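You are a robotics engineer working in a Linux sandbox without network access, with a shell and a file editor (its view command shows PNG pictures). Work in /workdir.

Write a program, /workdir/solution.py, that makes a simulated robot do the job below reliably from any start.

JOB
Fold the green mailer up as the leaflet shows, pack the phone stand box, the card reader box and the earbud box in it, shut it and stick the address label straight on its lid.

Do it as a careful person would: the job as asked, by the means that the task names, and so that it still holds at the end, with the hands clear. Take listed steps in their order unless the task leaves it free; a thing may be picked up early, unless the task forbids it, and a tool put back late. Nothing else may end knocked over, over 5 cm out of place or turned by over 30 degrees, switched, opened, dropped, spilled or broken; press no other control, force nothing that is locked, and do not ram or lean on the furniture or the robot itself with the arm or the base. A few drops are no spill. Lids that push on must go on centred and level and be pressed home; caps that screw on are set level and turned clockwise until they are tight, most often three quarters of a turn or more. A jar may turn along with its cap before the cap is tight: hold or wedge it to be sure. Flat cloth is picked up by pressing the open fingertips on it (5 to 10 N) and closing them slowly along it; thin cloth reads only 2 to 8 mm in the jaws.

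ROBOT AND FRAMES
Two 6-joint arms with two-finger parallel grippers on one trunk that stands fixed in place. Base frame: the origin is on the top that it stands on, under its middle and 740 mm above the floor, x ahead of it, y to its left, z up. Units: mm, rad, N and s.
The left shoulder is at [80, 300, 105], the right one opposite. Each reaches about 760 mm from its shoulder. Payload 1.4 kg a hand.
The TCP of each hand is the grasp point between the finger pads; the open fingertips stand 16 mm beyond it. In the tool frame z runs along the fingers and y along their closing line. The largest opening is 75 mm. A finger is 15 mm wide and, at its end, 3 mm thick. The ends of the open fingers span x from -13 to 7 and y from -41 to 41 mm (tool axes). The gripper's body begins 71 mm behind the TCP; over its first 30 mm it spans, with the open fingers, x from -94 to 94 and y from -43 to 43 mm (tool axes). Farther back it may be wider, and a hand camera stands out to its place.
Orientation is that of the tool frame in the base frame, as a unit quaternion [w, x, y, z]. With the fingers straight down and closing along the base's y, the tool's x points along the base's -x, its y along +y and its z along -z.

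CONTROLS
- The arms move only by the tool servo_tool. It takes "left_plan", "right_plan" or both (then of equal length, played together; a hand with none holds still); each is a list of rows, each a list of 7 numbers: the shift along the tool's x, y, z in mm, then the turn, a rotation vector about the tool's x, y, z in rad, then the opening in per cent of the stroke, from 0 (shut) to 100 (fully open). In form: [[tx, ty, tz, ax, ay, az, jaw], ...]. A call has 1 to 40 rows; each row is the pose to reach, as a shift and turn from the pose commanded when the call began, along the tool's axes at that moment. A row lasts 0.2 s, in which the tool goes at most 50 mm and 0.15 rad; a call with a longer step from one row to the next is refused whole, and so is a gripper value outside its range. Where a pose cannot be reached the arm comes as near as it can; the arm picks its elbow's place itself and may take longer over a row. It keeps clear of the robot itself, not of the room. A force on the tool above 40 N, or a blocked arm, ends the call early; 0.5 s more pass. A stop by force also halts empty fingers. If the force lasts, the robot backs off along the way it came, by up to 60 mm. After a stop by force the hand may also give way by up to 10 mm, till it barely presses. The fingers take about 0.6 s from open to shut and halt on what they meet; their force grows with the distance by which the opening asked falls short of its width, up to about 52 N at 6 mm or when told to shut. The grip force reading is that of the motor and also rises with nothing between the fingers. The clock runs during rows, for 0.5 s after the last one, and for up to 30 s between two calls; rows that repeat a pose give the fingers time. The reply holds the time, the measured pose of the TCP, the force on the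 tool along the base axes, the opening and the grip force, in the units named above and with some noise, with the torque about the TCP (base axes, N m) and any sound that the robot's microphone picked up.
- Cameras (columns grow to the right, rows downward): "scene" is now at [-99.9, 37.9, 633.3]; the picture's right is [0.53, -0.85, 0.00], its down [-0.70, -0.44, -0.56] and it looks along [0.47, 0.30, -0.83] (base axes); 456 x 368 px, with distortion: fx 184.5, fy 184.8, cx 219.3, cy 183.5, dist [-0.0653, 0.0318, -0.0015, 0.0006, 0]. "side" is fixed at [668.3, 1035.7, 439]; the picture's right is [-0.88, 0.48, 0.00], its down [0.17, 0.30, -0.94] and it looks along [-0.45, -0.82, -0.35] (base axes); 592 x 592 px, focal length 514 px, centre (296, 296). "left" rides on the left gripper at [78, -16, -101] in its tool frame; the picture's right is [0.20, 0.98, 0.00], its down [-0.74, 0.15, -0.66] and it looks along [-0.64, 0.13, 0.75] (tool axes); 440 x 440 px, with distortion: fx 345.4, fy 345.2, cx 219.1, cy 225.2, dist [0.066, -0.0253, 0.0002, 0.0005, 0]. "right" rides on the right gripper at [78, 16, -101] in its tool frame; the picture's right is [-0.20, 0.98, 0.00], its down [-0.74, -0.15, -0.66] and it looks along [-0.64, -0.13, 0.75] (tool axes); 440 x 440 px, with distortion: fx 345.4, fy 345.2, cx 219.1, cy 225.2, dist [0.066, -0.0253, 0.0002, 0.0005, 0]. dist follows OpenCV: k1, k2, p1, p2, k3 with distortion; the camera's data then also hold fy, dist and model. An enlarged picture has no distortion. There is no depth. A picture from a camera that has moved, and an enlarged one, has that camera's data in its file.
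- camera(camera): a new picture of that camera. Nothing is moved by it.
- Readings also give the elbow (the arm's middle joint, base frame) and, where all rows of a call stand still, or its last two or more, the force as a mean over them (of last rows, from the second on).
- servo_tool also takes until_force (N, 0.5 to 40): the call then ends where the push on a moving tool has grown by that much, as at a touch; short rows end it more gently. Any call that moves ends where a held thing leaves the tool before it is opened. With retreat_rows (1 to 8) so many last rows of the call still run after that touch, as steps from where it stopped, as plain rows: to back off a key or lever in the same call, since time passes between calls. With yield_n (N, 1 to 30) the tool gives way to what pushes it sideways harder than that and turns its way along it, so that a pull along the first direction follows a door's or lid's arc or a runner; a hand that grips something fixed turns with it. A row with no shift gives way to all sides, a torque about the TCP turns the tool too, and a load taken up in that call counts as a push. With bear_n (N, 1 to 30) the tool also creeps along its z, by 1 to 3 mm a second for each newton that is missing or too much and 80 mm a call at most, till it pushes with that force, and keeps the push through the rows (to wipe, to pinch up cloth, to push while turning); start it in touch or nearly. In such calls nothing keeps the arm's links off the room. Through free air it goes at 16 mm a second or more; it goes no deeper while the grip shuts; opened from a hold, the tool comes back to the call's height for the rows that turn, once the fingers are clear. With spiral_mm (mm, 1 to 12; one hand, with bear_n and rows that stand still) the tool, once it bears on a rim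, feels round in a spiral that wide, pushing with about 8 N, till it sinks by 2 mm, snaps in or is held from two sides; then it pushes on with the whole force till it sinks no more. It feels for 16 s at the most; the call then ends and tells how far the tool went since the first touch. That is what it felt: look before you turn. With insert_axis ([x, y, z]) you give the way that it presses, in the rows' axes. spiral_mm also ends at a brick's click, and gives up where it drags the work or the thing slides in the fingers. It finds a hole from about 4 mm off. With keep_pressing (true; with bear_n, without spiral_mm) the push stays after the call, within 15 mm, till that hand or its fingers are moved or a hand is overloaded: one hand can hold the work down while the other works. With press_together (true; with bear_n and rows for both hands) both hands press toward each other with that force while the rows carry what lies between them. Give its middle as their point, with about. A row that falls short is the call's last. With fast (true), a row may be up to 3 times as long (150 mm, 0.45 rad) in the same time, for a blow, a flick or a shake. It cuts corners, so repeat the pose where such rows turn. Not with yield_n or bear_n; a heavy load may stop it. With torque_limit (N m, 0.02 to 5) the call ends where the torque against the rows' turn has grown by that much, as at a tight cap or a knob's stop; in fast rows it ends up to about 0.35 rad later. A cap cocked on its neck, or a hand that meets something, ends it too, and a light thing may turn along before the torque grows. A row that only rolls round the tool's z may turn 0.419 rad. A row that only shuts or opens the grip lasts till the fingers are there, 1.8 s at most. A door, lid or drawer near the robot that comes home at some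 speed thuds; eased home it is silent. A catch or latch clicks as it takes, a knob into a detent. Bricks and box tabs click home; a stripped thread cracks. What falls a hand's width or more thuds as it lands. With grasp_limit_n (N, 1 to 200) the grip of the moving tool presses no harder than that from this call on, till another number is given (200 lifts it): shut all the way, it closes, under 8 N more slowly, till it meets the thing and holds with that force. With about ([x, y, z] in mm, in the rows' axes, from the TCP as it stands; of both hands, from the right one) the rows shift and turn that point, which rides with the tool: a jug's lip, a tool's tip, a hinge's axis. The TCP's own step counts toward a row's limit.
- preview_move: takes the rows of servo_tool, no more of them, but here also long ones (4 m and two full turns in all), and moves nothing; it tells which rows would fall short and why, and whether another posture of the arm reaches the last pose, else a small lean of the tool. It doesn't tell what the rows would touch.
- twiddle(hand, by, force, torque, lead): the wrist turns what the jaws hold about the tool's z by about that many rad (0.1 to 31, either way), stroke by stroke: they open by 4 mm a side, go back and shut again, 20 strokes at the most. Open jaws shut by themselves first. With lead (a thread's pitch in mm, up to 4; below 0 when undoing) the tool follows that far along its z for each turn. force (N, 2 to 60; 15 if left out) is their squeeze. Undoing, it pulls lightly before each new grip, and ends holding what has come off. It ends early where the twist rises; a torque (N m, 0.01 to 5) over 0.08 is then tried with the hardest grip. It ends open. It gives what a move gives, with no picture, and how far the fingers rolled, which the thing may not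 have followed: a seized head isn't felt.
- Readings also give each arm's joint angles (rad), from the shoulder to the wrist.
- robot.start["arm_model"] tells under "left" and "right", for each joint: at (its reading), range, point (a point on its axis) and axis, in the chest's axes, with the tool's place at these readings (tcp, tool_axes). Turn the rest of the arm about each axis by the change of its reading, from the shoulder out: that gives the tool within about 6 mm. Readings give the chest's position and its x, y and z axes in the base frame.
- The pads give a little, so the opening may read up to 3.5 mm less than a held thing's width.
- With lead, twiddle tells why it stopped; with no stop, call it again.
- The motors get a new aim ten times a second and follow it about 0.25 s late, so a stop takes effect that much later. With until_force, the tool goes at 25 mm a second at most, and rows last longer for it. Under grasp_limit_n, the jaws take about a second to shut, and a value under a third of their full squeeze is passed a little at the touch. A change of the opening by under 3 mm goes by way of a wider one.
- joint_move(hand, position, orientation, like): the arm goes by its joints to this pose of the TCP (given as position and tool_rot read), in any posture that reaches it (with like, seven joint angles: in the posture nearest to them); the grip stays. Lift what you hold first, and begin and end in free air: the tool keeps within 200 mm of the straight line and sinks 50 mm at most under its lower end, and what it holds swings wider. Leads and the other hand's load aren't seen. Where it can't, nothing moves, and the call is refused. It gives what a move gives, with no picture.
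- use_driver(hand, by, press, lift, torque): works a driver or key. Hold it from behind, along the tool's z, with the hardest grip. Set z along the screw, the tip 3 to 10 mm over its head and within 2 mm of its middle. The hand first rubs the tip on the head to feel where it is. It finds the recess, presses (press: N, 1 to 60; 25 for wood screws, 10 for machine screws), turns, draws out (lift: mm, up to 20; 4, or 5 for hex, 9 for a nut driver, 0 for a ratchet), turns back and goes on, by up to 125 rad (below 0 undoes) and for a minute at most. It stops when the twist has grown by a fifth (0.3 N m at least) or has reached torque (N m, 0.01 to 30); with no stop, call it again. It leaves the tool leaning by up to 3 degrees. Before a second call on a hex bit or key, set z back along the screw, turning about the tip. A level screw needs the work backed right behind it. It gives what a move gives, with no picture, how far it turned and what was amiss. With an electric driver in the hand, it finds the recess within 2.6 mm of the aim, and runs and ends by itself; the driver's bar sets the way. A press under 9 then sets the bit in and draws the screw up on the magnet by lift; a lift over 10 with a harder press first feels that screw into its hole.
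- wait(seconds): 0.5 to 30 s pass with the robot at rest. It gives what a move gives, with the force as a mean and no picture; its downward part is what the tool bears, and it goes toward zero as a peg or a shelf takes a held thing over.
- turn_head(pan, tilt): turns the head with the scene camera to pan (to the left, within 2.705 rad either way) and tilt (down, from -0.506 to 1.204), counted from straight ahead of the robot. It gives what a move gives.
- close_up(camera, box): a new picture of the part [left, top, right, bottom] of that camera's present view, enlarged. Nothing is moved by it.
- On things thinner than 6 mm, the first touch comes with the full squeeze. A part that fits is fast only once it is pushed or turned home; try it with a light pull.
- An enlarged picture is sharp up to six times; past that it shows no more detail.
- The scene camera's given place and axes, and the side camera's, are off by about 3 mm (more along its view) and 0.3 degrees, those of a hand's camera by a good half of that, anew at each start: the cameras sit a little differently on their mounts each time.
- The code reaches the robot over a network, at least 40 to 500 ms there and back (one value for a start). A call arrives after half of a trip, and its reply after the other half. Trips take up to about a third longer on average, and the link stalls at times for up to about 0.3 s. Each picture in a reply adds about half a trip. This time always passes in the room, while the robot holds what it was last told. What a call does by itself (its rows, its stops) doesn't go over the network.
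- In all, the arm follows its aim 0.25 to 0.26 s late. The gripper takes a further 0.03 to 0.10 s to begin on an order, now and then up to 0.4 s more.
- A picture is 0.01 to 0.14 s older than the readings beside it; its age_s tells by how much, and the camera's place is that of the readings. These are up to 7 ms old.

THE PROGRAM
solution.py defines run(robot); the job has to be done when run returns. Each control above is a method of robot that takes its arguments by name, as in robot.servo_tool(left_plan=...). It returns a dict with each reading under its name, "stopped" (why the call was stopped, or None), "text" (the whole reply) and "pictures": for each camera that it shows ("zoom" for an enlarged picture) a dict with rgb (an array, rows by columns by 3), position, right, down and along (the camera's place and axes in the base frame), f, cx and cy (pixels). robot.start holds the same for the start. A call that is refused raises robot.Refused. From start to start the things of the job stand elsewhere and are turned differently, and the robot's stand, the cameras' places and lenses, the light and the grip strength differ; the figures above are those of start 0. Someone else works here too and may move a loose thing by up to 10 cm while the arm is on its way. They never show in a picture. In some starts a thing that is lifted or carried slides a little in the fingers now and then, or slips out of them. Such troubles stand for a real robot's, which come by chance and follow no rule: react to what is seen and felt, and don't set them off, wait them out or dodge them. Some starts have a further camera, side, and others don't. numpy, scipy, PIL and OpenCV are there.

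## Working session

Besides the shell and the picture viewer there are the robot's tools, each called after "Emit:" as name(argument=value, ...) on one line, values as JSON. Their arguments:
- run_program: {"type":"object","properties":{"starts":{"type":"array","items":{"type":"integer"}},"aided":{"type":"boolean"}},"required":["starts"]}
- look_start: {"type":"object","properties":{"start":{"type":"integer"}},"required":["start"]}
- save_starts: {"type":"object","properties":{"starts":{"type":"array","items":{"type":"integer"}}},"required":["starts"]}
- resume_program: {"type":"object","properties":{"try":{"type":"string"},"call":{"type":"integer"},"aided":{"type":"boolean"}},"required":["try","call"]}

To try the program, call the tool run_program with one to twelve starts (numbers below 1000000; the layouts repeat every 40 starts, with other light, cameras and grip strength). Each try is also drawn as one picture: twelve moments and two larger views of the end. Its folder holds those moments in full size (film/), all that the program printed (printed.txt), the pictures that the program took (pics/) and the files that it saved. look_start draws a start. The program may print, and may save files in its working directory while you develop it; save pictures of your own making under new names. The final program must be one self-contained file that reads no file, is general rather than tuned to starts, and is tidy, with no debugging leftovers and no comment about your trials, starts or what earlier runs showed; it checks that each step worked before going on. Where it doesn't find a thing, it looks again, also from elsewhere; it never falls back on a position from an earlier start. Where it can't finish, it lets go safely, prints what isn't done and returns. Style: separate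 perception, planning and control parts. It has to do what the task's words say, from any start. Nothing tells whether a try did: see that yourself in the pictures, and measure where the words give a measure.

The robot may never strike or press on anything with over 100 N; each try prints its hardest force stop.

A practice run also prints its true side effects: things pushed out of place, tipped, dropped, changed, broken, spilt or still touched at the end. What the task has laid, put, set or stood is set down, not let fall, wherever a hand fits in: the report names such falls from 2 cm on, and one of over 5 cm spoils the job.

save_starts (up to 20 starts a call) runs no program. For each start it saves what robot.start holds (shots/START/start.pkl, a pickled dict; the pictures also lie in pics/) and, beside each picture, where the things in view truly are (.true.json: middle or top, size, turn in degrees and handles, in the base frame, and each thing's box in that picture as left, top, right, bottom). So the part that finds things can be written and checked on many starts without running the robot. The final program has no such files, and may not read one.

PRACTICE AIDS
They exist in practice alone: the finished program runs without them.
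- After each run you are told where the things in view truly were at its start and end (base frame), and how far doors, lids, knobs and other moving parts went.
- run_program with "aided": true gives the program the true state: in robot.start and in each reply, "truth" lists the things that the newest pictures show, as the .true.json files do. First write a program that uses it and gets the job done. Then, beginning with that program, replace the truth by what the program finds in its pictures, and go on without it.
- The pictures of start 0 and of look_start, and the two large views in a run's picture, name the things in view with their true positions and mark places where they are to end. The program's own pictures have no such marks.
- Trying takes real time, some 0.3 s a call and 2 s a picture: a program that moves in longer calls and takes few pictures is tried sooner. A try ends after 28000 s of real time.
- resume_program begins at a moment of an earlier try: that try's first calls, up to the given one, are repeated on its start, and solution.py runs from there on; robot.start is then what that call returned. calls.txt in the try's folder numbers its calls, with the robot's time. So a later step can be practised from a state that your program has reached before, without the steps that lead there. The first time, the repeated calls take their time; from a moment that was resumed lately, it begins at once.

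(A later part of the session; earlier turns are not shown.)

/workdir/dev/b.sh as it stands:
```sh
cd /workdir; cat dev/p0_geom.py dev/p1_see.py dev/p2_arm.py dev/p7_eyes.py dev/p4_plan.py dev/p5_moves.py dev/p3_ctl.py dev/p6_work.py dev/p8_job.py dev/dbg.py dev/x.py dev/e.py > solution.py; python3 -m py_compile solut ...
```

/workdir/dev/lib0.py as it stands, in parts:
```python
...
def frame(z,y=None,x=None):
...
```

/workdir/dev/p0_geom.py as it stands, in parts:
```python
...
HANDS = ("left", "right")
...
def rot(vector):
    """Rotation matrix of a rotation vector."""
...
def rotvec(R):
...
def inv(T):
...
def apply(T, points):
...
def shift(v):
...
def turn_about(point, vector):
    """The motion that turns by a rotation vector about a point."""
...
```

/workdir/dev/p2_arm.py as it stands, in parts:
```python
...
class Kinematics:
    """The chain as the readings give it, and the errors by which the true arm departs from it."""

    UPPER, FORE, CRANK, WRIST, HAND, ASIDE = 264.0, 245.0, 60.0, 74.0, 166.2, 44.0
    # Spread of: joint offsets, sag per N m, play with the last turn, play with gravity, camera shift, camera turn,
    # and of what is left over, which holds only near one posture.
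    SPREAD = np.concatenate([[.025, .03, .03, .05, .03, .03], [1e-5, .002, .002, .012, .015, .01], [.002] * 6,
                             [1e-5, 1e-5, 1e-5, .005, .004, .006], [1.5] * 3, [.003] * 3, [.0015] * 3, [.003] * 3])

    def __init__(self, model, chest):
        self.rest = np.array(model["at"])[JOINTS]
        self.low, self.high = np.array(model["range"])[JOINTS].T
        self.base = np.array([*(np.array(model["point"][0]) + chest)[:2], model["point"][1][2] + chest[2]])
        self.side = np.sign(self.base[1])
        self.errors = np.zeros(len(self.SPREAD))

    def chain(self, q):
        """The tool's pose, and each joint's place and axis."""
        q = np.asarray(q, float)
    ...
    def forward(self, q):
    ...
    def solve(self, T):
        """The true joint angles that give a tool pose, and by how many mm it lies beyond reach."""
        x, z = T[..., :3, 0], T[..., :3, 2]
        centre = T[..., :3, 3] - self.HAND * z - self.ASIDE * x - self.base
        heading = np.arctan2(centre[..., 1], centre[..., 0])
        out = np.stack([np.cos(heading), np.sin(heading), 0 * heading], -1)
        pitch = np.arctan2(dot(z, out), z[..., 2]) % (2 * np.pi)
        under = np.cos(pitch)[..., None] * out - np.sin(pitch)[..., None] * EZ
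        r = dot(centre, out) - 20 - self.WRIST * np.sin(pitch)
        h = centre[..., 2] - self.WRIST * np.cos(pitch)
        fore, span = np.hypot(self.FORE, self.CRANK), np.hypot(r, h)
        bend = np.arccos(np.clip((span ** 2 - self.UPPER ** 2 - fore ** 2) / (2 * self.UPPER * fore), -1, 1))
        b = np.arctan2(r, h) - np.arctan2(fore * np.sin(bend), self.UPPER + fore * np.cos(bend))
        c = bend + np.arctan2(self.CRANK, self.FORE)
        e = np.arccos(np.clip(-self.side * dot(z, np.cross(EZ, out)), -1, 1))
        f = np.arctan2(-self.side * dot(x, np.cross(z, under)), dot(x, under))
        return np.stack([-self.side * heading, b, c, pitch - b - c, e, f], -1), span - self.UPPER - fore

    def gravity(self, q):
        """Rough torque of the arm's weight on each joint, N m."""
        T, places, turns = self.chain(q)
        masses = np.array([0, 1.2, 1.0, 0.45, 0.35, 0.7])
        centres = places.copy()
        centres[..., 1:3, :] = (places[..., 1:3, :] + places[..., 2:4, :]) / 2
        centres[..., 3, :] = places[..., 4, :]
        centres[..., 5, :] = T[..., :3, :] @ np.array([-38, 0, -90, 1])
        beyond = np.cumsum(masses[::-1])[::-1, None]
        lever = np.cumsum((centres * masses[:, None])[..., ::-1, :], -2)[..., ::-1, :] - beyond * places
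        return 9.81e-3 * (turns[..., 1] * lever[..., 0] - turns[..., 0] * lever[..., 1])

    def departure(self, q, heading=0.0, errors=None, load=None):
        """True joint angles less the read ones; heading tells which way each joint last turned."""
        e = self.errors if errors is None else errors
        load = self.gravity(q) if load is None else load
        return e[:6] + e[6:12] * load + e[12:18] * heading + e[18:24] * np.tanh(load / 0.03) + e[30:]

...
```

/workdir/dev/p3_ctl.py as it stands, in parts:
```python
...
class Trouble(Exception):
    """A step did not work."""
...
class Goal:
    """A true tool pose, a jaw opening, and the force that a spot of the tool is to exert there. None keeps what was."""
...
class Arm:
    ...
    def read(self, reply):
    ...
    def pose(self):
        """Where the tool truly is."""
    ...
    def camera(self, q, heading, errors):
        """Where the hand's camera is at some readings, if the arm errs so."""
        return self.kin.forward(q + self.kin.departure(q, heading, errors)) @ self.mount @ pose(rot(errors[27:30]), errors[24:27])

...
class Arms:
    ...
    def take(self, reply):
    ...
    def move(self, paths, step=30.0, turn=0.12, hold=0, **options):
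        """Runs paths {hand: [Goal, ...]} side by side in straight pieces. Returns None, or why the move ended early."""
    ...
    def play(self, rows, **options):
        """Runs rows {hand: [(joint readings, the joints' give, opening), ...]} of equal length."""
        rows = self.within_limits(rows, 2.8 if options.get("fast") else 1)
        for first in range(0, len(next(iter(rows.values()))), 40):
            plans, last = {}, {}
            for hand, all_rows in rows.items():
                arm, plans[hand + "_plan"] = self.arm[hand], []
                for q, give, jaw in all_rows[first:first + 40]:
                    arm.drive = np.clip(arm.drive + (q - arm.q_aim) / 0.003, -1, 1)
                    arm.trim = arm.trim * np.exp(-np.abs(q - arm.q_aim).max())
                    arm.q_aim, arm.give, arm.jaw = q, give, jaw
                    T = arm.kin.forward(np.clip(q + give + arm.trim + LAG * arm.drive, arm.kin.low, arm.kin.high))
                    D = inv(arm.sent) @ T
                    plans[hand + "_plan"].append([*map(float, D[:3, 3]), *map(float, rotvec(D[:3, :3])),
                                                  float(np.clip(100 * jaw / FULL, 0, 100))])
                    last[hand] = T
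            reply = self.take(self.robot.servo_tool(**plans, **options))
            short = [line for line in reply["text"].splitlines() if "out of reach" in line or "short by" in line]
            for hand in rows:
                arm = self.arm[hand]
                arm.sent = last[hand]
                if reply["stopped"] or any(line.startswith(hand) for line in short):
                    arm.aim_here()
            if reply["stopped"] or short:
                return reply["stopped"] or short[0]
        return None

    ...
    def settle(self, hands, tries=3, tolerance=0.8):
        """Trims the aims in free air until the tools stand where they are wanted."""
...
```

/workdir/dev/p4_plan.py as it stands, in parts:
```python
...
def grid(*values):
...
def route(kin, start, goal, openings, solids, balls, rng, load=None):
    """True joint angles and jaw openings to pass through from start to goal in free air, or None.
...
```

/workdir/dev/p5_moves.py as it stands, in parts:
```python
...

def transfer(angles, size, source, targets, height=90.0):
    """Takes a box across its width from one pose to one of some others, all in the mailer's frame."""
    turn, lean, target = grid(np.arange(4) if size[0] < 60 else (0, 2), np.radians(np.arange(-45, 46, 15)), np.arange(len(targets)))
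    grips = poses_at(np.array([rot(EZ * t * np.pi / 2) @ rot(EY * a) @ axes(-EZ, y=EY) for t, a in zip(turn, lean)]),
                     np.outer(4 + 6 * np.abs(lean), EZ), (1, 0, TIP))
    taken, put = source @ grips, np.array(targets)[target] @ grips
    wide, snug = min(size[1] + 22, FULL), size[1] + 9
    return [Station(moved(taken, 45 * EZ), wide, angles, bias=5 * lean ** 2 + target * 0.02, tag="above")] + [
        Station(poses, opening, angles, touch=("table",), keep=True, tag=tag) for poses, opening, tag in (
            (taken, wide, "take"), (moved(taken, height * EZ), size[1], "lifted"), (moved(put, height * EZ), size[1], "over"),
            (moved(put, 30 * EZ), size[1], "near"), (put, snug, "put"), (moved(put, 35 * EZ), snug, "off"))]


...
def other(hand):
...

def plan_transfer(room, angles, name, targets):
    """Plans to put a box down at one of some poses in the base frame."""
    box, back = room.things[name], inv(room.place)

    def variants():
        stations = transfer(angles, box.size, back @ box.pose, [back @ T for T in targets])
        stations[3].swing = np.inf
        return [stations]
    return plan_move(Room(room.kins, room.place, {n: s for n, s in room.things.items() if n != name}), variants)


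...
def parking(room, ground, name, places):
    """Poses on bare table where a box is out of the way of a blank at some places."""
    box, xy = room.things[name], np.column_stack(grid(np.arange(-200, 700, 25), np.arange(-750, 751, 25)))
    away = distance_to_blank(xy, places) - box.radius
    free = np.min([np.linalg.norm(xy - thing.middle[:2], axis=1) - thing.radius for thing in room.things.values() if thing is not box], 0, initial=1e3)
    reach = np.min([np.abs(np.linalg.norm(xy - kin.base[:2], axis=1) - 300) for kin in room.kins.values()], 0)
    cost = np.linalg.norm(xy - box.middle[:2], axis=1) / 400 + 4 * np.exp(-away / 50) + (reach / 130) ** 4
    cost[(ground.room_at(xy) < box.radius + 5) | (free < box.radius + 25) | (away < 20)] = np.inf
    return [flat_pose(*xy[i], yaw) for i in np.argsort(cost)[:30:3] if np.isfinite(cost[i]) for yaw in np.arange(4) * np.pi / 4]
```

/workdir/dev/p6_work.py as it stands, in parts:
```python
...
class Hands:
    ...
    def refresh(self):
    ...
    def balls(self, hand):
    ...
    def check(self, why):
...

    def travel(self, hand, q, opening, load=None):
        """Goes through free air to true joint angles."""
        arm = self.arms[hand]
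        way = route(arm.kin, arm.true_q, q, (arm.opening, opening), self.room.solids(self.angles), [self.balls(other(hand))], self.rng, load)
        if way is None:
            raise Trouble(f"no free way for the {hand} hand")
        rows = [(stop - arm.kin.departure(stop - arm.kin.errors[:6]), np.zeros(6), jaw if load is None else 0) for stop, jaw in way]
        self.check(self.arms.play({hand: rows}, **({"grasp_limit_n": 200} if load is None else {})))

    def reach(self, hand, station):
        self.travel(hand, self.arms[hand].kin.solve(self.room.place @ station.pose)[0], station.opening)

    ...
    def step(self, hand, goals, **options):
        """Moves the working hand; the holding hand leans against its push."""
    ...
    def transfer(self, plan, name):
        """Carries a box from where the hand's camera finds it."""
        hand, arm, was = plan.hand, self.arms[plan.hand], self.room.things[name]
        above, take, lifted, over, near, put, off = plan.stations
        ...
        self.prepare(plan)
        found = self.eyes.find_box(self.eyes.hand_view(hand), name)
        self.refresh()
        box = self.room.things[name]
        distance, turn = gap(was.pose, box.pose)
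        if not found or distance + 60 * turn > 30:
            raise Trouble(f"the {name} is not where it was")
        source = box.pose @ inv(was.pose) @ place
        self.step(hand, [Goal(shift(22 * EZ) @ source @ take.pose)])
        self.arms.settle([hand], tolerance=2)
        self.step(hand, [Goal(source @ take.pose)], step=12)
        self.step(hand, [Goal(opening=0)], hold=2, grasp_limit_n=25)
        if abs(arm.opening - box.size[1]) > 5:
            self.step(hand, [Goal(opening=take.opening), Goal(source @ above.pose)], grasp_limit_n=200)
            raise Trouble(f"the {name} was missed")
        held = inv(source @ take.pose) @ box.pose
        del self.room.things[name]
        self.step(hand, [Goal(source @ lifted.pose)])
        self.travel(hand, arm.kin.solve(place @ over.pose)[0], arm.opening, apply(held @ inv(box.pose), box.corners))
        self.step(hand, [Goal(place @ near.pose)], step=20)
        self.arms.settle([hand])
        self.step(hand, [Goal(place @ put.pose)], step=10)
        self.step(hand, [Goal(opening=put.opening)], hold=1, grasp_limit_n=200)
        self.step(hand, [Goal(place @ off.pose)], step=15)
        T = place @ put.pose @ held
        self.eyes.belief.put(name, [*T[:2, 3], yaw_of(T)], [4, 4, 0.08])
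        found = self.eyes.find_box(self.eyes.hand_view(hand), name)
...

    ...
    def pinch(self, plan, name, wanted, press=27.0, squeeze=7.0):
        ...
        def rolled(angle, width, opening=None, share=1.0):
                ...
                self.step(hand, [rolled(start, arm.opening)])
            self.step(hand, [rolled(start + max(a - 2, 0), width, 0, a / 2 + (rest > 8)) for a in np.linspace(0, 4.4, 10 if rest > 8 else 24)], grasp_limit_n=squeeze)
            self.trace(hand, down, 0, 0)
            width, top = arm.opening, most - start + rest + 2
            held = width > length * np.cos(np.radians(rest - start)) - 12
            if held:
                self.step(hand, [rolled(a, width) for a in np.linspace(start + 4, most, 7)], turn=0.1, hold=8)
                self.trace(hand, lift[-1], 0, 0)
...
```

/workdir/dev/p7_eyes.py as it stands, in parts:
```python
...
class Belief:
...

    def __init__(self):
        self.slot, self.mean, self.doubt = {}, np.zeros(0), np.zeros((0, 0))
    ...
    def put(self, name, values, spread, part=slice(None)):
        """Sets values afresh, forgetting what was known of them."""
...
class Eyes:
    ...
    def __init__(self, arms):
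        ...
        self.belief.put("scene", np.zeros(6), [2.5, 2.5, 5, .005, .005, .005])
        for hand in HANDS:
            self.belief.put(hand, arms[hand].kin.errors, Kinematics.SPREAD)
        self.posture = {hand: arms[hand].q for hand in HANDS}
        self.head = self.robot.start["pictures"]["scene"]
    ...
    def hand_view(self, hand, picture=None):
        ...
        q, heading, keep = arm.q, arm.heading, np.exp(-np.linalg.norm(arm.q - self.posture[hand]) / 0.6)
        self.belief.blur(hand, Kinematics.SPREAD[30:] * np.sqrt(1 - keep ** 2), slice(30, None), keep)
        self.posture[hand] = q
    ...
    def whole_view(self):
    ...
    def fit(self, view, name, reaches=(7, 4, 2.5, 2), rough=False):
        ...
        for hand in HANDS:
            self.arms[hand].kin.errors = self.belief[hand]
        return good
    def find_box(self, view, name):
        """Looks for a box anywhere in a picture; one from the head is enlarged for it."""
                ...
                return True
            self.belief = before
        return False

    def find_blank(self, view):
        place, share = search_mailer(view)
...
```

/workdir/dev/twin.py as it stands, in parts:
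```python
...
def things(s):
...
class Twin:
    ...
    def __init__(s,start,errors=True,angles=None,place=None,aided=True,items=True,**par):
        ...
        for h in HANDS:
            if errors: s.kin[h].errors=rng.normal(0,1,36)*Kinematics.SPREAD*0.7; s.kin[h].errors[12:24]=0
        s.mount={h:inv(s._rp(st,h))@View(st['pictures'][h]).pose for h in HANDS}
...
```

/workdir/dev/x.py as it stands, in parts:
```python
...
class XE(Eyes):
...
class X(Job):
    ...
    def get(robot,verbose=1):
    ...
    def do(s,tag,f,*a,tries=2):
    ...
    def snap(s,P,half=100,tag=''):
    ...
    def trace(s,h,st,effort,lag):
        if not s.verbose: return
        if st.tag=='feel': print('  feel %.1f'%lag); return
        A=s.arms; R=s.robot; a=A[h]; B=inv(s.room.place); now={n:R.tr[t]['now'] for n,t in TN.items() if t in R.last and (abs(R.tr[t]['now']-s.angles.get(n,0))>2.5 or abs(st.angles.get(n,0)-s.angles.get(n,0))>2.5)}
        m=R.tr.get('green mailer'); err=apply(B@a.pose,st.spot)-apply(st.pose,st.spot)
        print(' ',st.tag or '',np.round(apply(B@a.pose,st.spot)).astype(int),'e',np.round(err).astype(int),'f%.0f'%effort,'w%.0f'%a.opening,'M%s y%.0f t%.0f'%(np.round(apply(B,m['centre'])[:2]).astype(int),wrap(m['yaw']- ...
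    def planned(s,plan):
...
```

```bash
cd /workdir; export MALLOC_TRIM_THRESHOLD_=1000000000 MALLOC_MMAP_THRESHOLD_=1000000000
python3 - <<'E'
s=open('/workdir/dev/p2_arm.py').read()
a=s.index('    # Spread of: joint offsets'); b=s.index('    def __init__')
s=s[:a]+'''    # Spread of: joint offsets, sag per N m, play with the last turn, play with gravity, camera shift and turn,
    # base shift and tilt, and of what is left over, which holds only near one posture.
    SPREAD = np.concatenate([[.013, .013, .016, .045, .03, .045], [1e-5, .002, .002, .012, .015, .01], [.002] * 6,
                             [1e-5, 1e-5, 1e-5, .005, .004, .006], [1.5] * 3, [.003] * 3, [2] * 3, [.008, .012], [.0015] * 3, [.003] * 3])
    LOCAL = slice(35, None)

'''+s[b:]
s=s.replace('''        self.errors = np.zeros(len(self.SPREAD))

    def chain(self, q):
        """The tool's pose, and each joint's place and axis."""''','''        self.adopt(np.zeros(len(self.SPREAD)))

    def adopt(self, errors):
        self.errors, self.frame = errors, self.frame_for(errors)

    def frame_for(self, errors):
        """How the whole arm is displaced: so that the joints' offsets leave the tool about where it is read at rest."""
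        ends = self.as_read(self.rest + np.outer((0, 1), errors[:6]))[:, :3, 3]
        return shift(errors[30:33] + ends[0] - ends[1]) @ turn_about(self.base, [*errors[33:35], 0])

    def chain(self, q):
        """The true tool's pose, and each joint's place and axis."""
        T, places, turns = self.plain_chain(q)
        return self.frame @ T, apply(self.frame, places), turns @ self.frame[:3, :3].T

    def as_read(self, q):
        return self.plain_chain(q)[0]

    def plain_chain(self, q):''')
s=s.replace('''        x, z = T[..., :3, 0], T[..., :3, 2]
        centre =''','''        T = inv(self.frame) @ T
        x, z = T[..., :3, 0], T[..., :3, 2]
        centre =''')
s=s.replace('''        T, places, turns = self.chain(q)
        masses''','''        T, places, turns = self.plain_chain(q)
        masses''')
s=s.replace("+ e[30:]","+ e[self.LOCAL]")
s=s.replace('''    def departure(self, q, heading=0.0, errors=None, load=None):''','''    def departure(self, q, heading=0.0, errors=None):''').replace('''        load = self.gravity(q) if load is None else load
''','''        load = self.gravity(q)
''')
open('/workdir/dev/p2_arm.py','w').write(s)
s=open('/workdir/dev/p3_ctl.py').read()
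s=s.replace('''        return self.kin.forward(q + self.kin.departure(q, heading, errors)) @ self.mount @ pose(rot(errors[27:30]), errors[24:27])''','''        tool = self.kin.frame_for(errors) @ self.kin.as_read(q + self.kin.departure(q, heading, errors))
        return tool @ self.mount @ pose(rot(errors[27:30]), errors[24:27])''')
s=s.replace("T = arm.kin.forward(np.clip(","T = arm.kin.as_read(np.clip(")
open('/workdir/dev/p3_ctl.py','w').write(s)
s=open('/workdir/dev/p7_eyes.py').read()
s=s.replace("Kinematics.SPREAD[30:] * np.sqrt(1 - keep ** 2), slice(30, None), keep)","Kinematics.SPREAD[Kinematics.LOCAL] * np.sqrt(1 - keep ** 2), Kinematics.LOCAL, keep)")
s=s.replace("self.arms[hand].kin.errors = self.belief[hand]","self.arms[hand].kin.adopt(self.belief[hand])")
s=s.replace('''        self.belief = before
        return False

    def expect''','''        self.recall(before)
        return False

    def recall(self, belief):
        self.belief = belief
        for hand in HANDS:
            self.arms[hand].kin.adopt(belief[hand])

    def expect''').replace("            self.belief = before\n","            self.recall(before)\n")
s=s.replace('''        for hand in HANDS:
            self.arms[hand].kin.adopt(self.belief[hand])
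        return good''','''        self.recall(self.belief)
        return good''')
open('/workdir/dev/p7_eyes.py','w').write(s)

s=open('/workdir/dev/p5_moves.py').read()
s=s.replace("grid(np.arange(-200, 700, 25), np.arange(-750, 751, 25))","grid(np.arange(75, 700, 25), np.arange(-750, 751, 25))").replace("4 * np.exp(-away / 50)","4 * np.exp(-away / 35)")
s=s.replace('''def plan_transfer(room, angles, name, targets):''','''def plan_transfer(room, angles, name, targets, height=40.0):''').replace("[back @ T for T in targets])","[back @ T for T in targets], height)").replace("targets, height=90.0):","targets, height):")
open('/workdir/dev/p5_moves.py','w').write(s)

s=open('/workdir/dev/p6_work.py').read()
a=s.index('    def travel('); b=s.index('    def reach(')
s=s[:a]+'''    def way(self, hand, start, goal, openings, solids, load=None):
        """Rows that lead through free air from some true joint angles to others."""
        kin = self.arms[hand].kin
        way = route(kin, start, goal, openings, solids, [self.balls(other(hand))], self.rng, load)
        if way is None:
            raise Trouble(f"no free way for the {hand} hand")
        return [(stop - kin.departure(stop - kin.errors[:6]), np.zeros(6), jaw if load is None else 0) for stop, jaw in way]

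    def travel(self, hand, q, opening):
        arm = self.arms[hand]
        self.check(self.arms.play({hand: self.way(hand, arm.true_q, q, (arm.opening, opening), self.room.solids(self.angles))}, grasp_limit_n=200))

'''+s[b:]
s=s.replace('''        source = box.pose @ inv(was.pose) @ place
''','''        source = box.pose @ inv(was.pose) @ place
        held, solids = inv(source @ take.pose), self.room.solids(self.angles)
        del solids[name]
        ends = arm.kin.solve(np.array([source @ lifted.pose, place @ over.pose]))[0]
        way = self.way(hand, *ends, [box.size[1]] * 2, solids, apply(held, box.corners))
''')
s=s.replace('''        held = inv(source @ take.pose) @ box.pose
        del self.room.things[name]
        self.step(hand, [Goal(source @ lifted.pose)])
        self.travel(hand, arm.kin.solve(place @ over.pose)[0], arm.opening, apply(held @ inv(box.pose), box.corners))
        self.step(hand, [Goal(place @ near.pose)], step=20)
        self.arms.settle([hand])
        self.step(hand, [Goal(place @ put.pose)], step=10)
''','''        self.step(hand, [Goal(source @ lifted.pose)])
        if self.arms.play({hand: way}) and abs(arm.opening - box.size[1]) > 5:
            raise Trouble(f"the {name} slipped from the hand")
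        self.arms.move({hand: [Goal(place @ over.pose), Goal(place @ near.pose)]}, step=20)
        self.arms.settle([hand])
        self.arms.move({hand: [Goal(place @ put.pose)]}, step=10)
''').replace("T = place @ put.pose @ held\n","T = place @ put.pose @ held @ box.pose\n").replace("hold=2, grasp_limit_n=25)","hold=2, grasp_limit_n=35)")
s=s.replace('''        found = self.eyes.find_box(self.eyes.hand_view(hand), name)
        self.refresh()
        if not found:
            raise Trouble(f"the {name} was lost''','''        found = self.eyes.find_box(self.eyes.hand_view(hand), name) or self.eyes.find_box(self.eyes.whole_view(), name)
        self.refresh()
        if not found:
            raise Trouble(f"the {name} was lost''')
s=s.replace('''            self.step(hand, [rolled(start + max(a - 2, 0), width, 0, a / 2 + (rest > 8)) for a in np.linspace(0, 4.4, 10 if rest > 8 else 24)], grasp_limit_n=squeeze)
            self.trace(hand, down, 0, 0)
''','''            ramp = [rolled(start + a, width, 0, a + (rest > 8)) for a in (np.linspace(0, 2, 10) if rest > 8 else np.linspace(0, 6, 36))]
            for k in range(0, len(ramp), 6 if self.verbose == 2 else 40):
                self.step(hand, ramp[k:k + (6 if self.verbose == 2 else 40)], grasp_limit_n=squeeze)
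                self.trace(hand, down, 0, np.degrees(rotvec(arm.pose[:3, :3] @ seated[:3, :3].T) @ axis))
''').replace("np.linspace(start + 4, most, 7)","np.linspace(start + 8, most, 7)")
open('/workdir/dev/p6_work.py','w').write(s)
s=open('/workdir/dev/x.py').read()
s=s.replace("""        if st.tag=='feel': print('  feel %.1f'%lag); return
""","""        if st.tag=='feel': print('  feel %.1f'%lag); return
        if s.verbose==2 and st.tag=='down': s.snap(s.arms[h].tip,55,'down')
""").replace("'f%.0f'%effort,'w%.0f'%a.opening,","'f%.0f l%.1f'%(effort,lag),'w%.1f'%a.opening,")
s+='''
import sys,traceback
def run(robot):
    out=sys.stdout; sys.stdout=open('log.txt','w',1)
    try: main(robot)
    except Exception as e: traceback.print_exc(limit=-3,file=sys.stdout); print(repr(e)[:100],file=out)
    finally: sys.stdout=out
'''
open('/workdir/dev/x.py','w').write(s)
s=open('/workdir/dev/twin.py').read()
s=s.replace("s.kin[h].errors=rng.normal(0,1,36)*Kinematics.SPREAD*0.7;","s.kin[h].errors=rng.normal(0,1,41)*Kinematics.SPREAD*0.1;")
open('/workdir/dev/twin.py','w').write(s)
E
cat > dev/e.py <<'E'
def main(robot):
    c=X.get(robot,2); XE.LOG=True
    f0=XE.fit
    def fit(s,v,n,*a,**k):
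        ok=f0(s,v,n,*a,**k); z,_,met=s.belief.last
        if n=='mailer': print(v.source[0],int(ok),'%d/%d'%(met.sum(),len(met)),'z%.1f'%np.linalg.norm(z),np.round(s.belief[n][:2]-s.robot.tr['green mailer']['centre'][:2]),end=' | ')
        return ok
    XE.fit=fit
    c.do('survey',c.survey); XE.fit=f0
    c.do('pf',c.lift,'front',45)
E
sh dev/b.sh; timeout 560 python3 dev/tw.py 18 2>&1 | tail -3; cut -c1-150 /tmp/tw/log.txt | head -14
```

```text
sim 122s real 29s calls 47 peak 35N hits {}
s 1 358/358 z1.2 [0. 1.] | l 1 126/126 z0.5 [0. 0.] | l 1 131/131 z0.3 [-0.  0.] | l 1 175/175 z0.2 [ 0. -0.] | l 1 145/148 z0.3 [ 0. -0.] | l 1 202/2
PLAN left 0.4 b0 d90 -> b0 d35 
   see left True 51/62 err [0 0] -0.1
  near [95 24 14] e [1 0 0] f0 l0.0 w74.5 M[0 0] y0 t0 
  feel 0.4
  feel -2.7
  down [94 22  2] e [ 0 -2 -1] f0 l1.3 w66.4 M[1 0] y0 t0 
  down [94 22  3] e [-1 -2  0] f0 l2.4 w66.4 M[1 0] y0 t0 front=2
  down [94 22  3] e [ 0 -2  0] f0 l3.4 w65.9 M[1 0] y0 t0 front=3
  down [94 22  4] e [ 0 -2  1] f0 l4.5 w65.2 M[1 0] y0 t0 front=4
  down [94 22  5] e [ 0 -2  2] f0 l5.6 w64.4 M[1 0] y0 t0 front=4
  down [94 22  5] e [ 0 -2  2] f0 l6.6 w63.7 M[1 0] y0 t0 front=5
  lift [60 24  6] e [-17   0 -25] f0 l0.0 w-0.0 M[-3 -1] y0 t0 front=14
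   see left True 33/39 err [2 0] -0.4
```

```bash
cd /workdir; ls; ls dev; wc -l dev/p*.py dev/x.py dev/e.py; cat dev/e.py
```

```text
__pycache__
blank.png
dev
m.png
pics
runs
shots
solution.py
start0
b.sh
cal23.json
dbg.py
e.py
fits.pkl
lay.py
lib.py
lib0.py
lib2.py
m.sh
mont.py
p0_geom.py
p1_see.py
p1_v1.py
p2_arm.py
p2_old.py
p3_ctl.py
p4_plan.py
p5_moves.py
p5_old.py
p5_v2.py
p6_v2.py
p6_work.py
p7_eyes.py
p8_job.py
t1.py
t10.py
t11.py
t12.py
t13.py
t14.py
t15.py
t2.py
t20.py
t21.py
t22.py
t23.py
t24.py
t25.py
t3.py
t4.py
t5.py
t6.py
t7.py
t8.py
t9.py
tw.py
twin.py
x.py
   163 dev/p0_geom.py
   288 dev/p1_see.py
   173 dev/p1_v1.py
   126 dev/p2_arm.py
    86 dev/p2_old.py
   187 dev/p3_ctl.py
   332 dev/p4_plan.py
   348 dev/p5_moves.py
   252 dev/p5_old.py
   286 dev/p5_v2.py
   198 dev/p6_v2.py
   255 dev/p6_work.py
   287 dev/p7_eyes.py
   106 dev/p8_job.py
    84 dev/x.py
    10 dev/e.py
  3181 total
def main(robot):
    c=X.get(robot,2); XE.LOG=True
    f0=XE.fit
    def fit(s,v,n,*a,**k):
        ok=f0(s,v,n,*a,**k); z,_,met=s.belief.last
        if n=='mailer': print(v.source[0],int(ok),'%d/%d'%(met.sum(),len(met)),'z%.1f'%np.linalg.norm(z),np.round(s.belief[n][:2]-s.robot.tr['green mailer']['centre'][:2]),end=' | ')
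        return ok
    XE.fit=fit
    c.do('survey',c.survey); XE.fit=f0
    c.do('pf',c.lift,'front',45)
```

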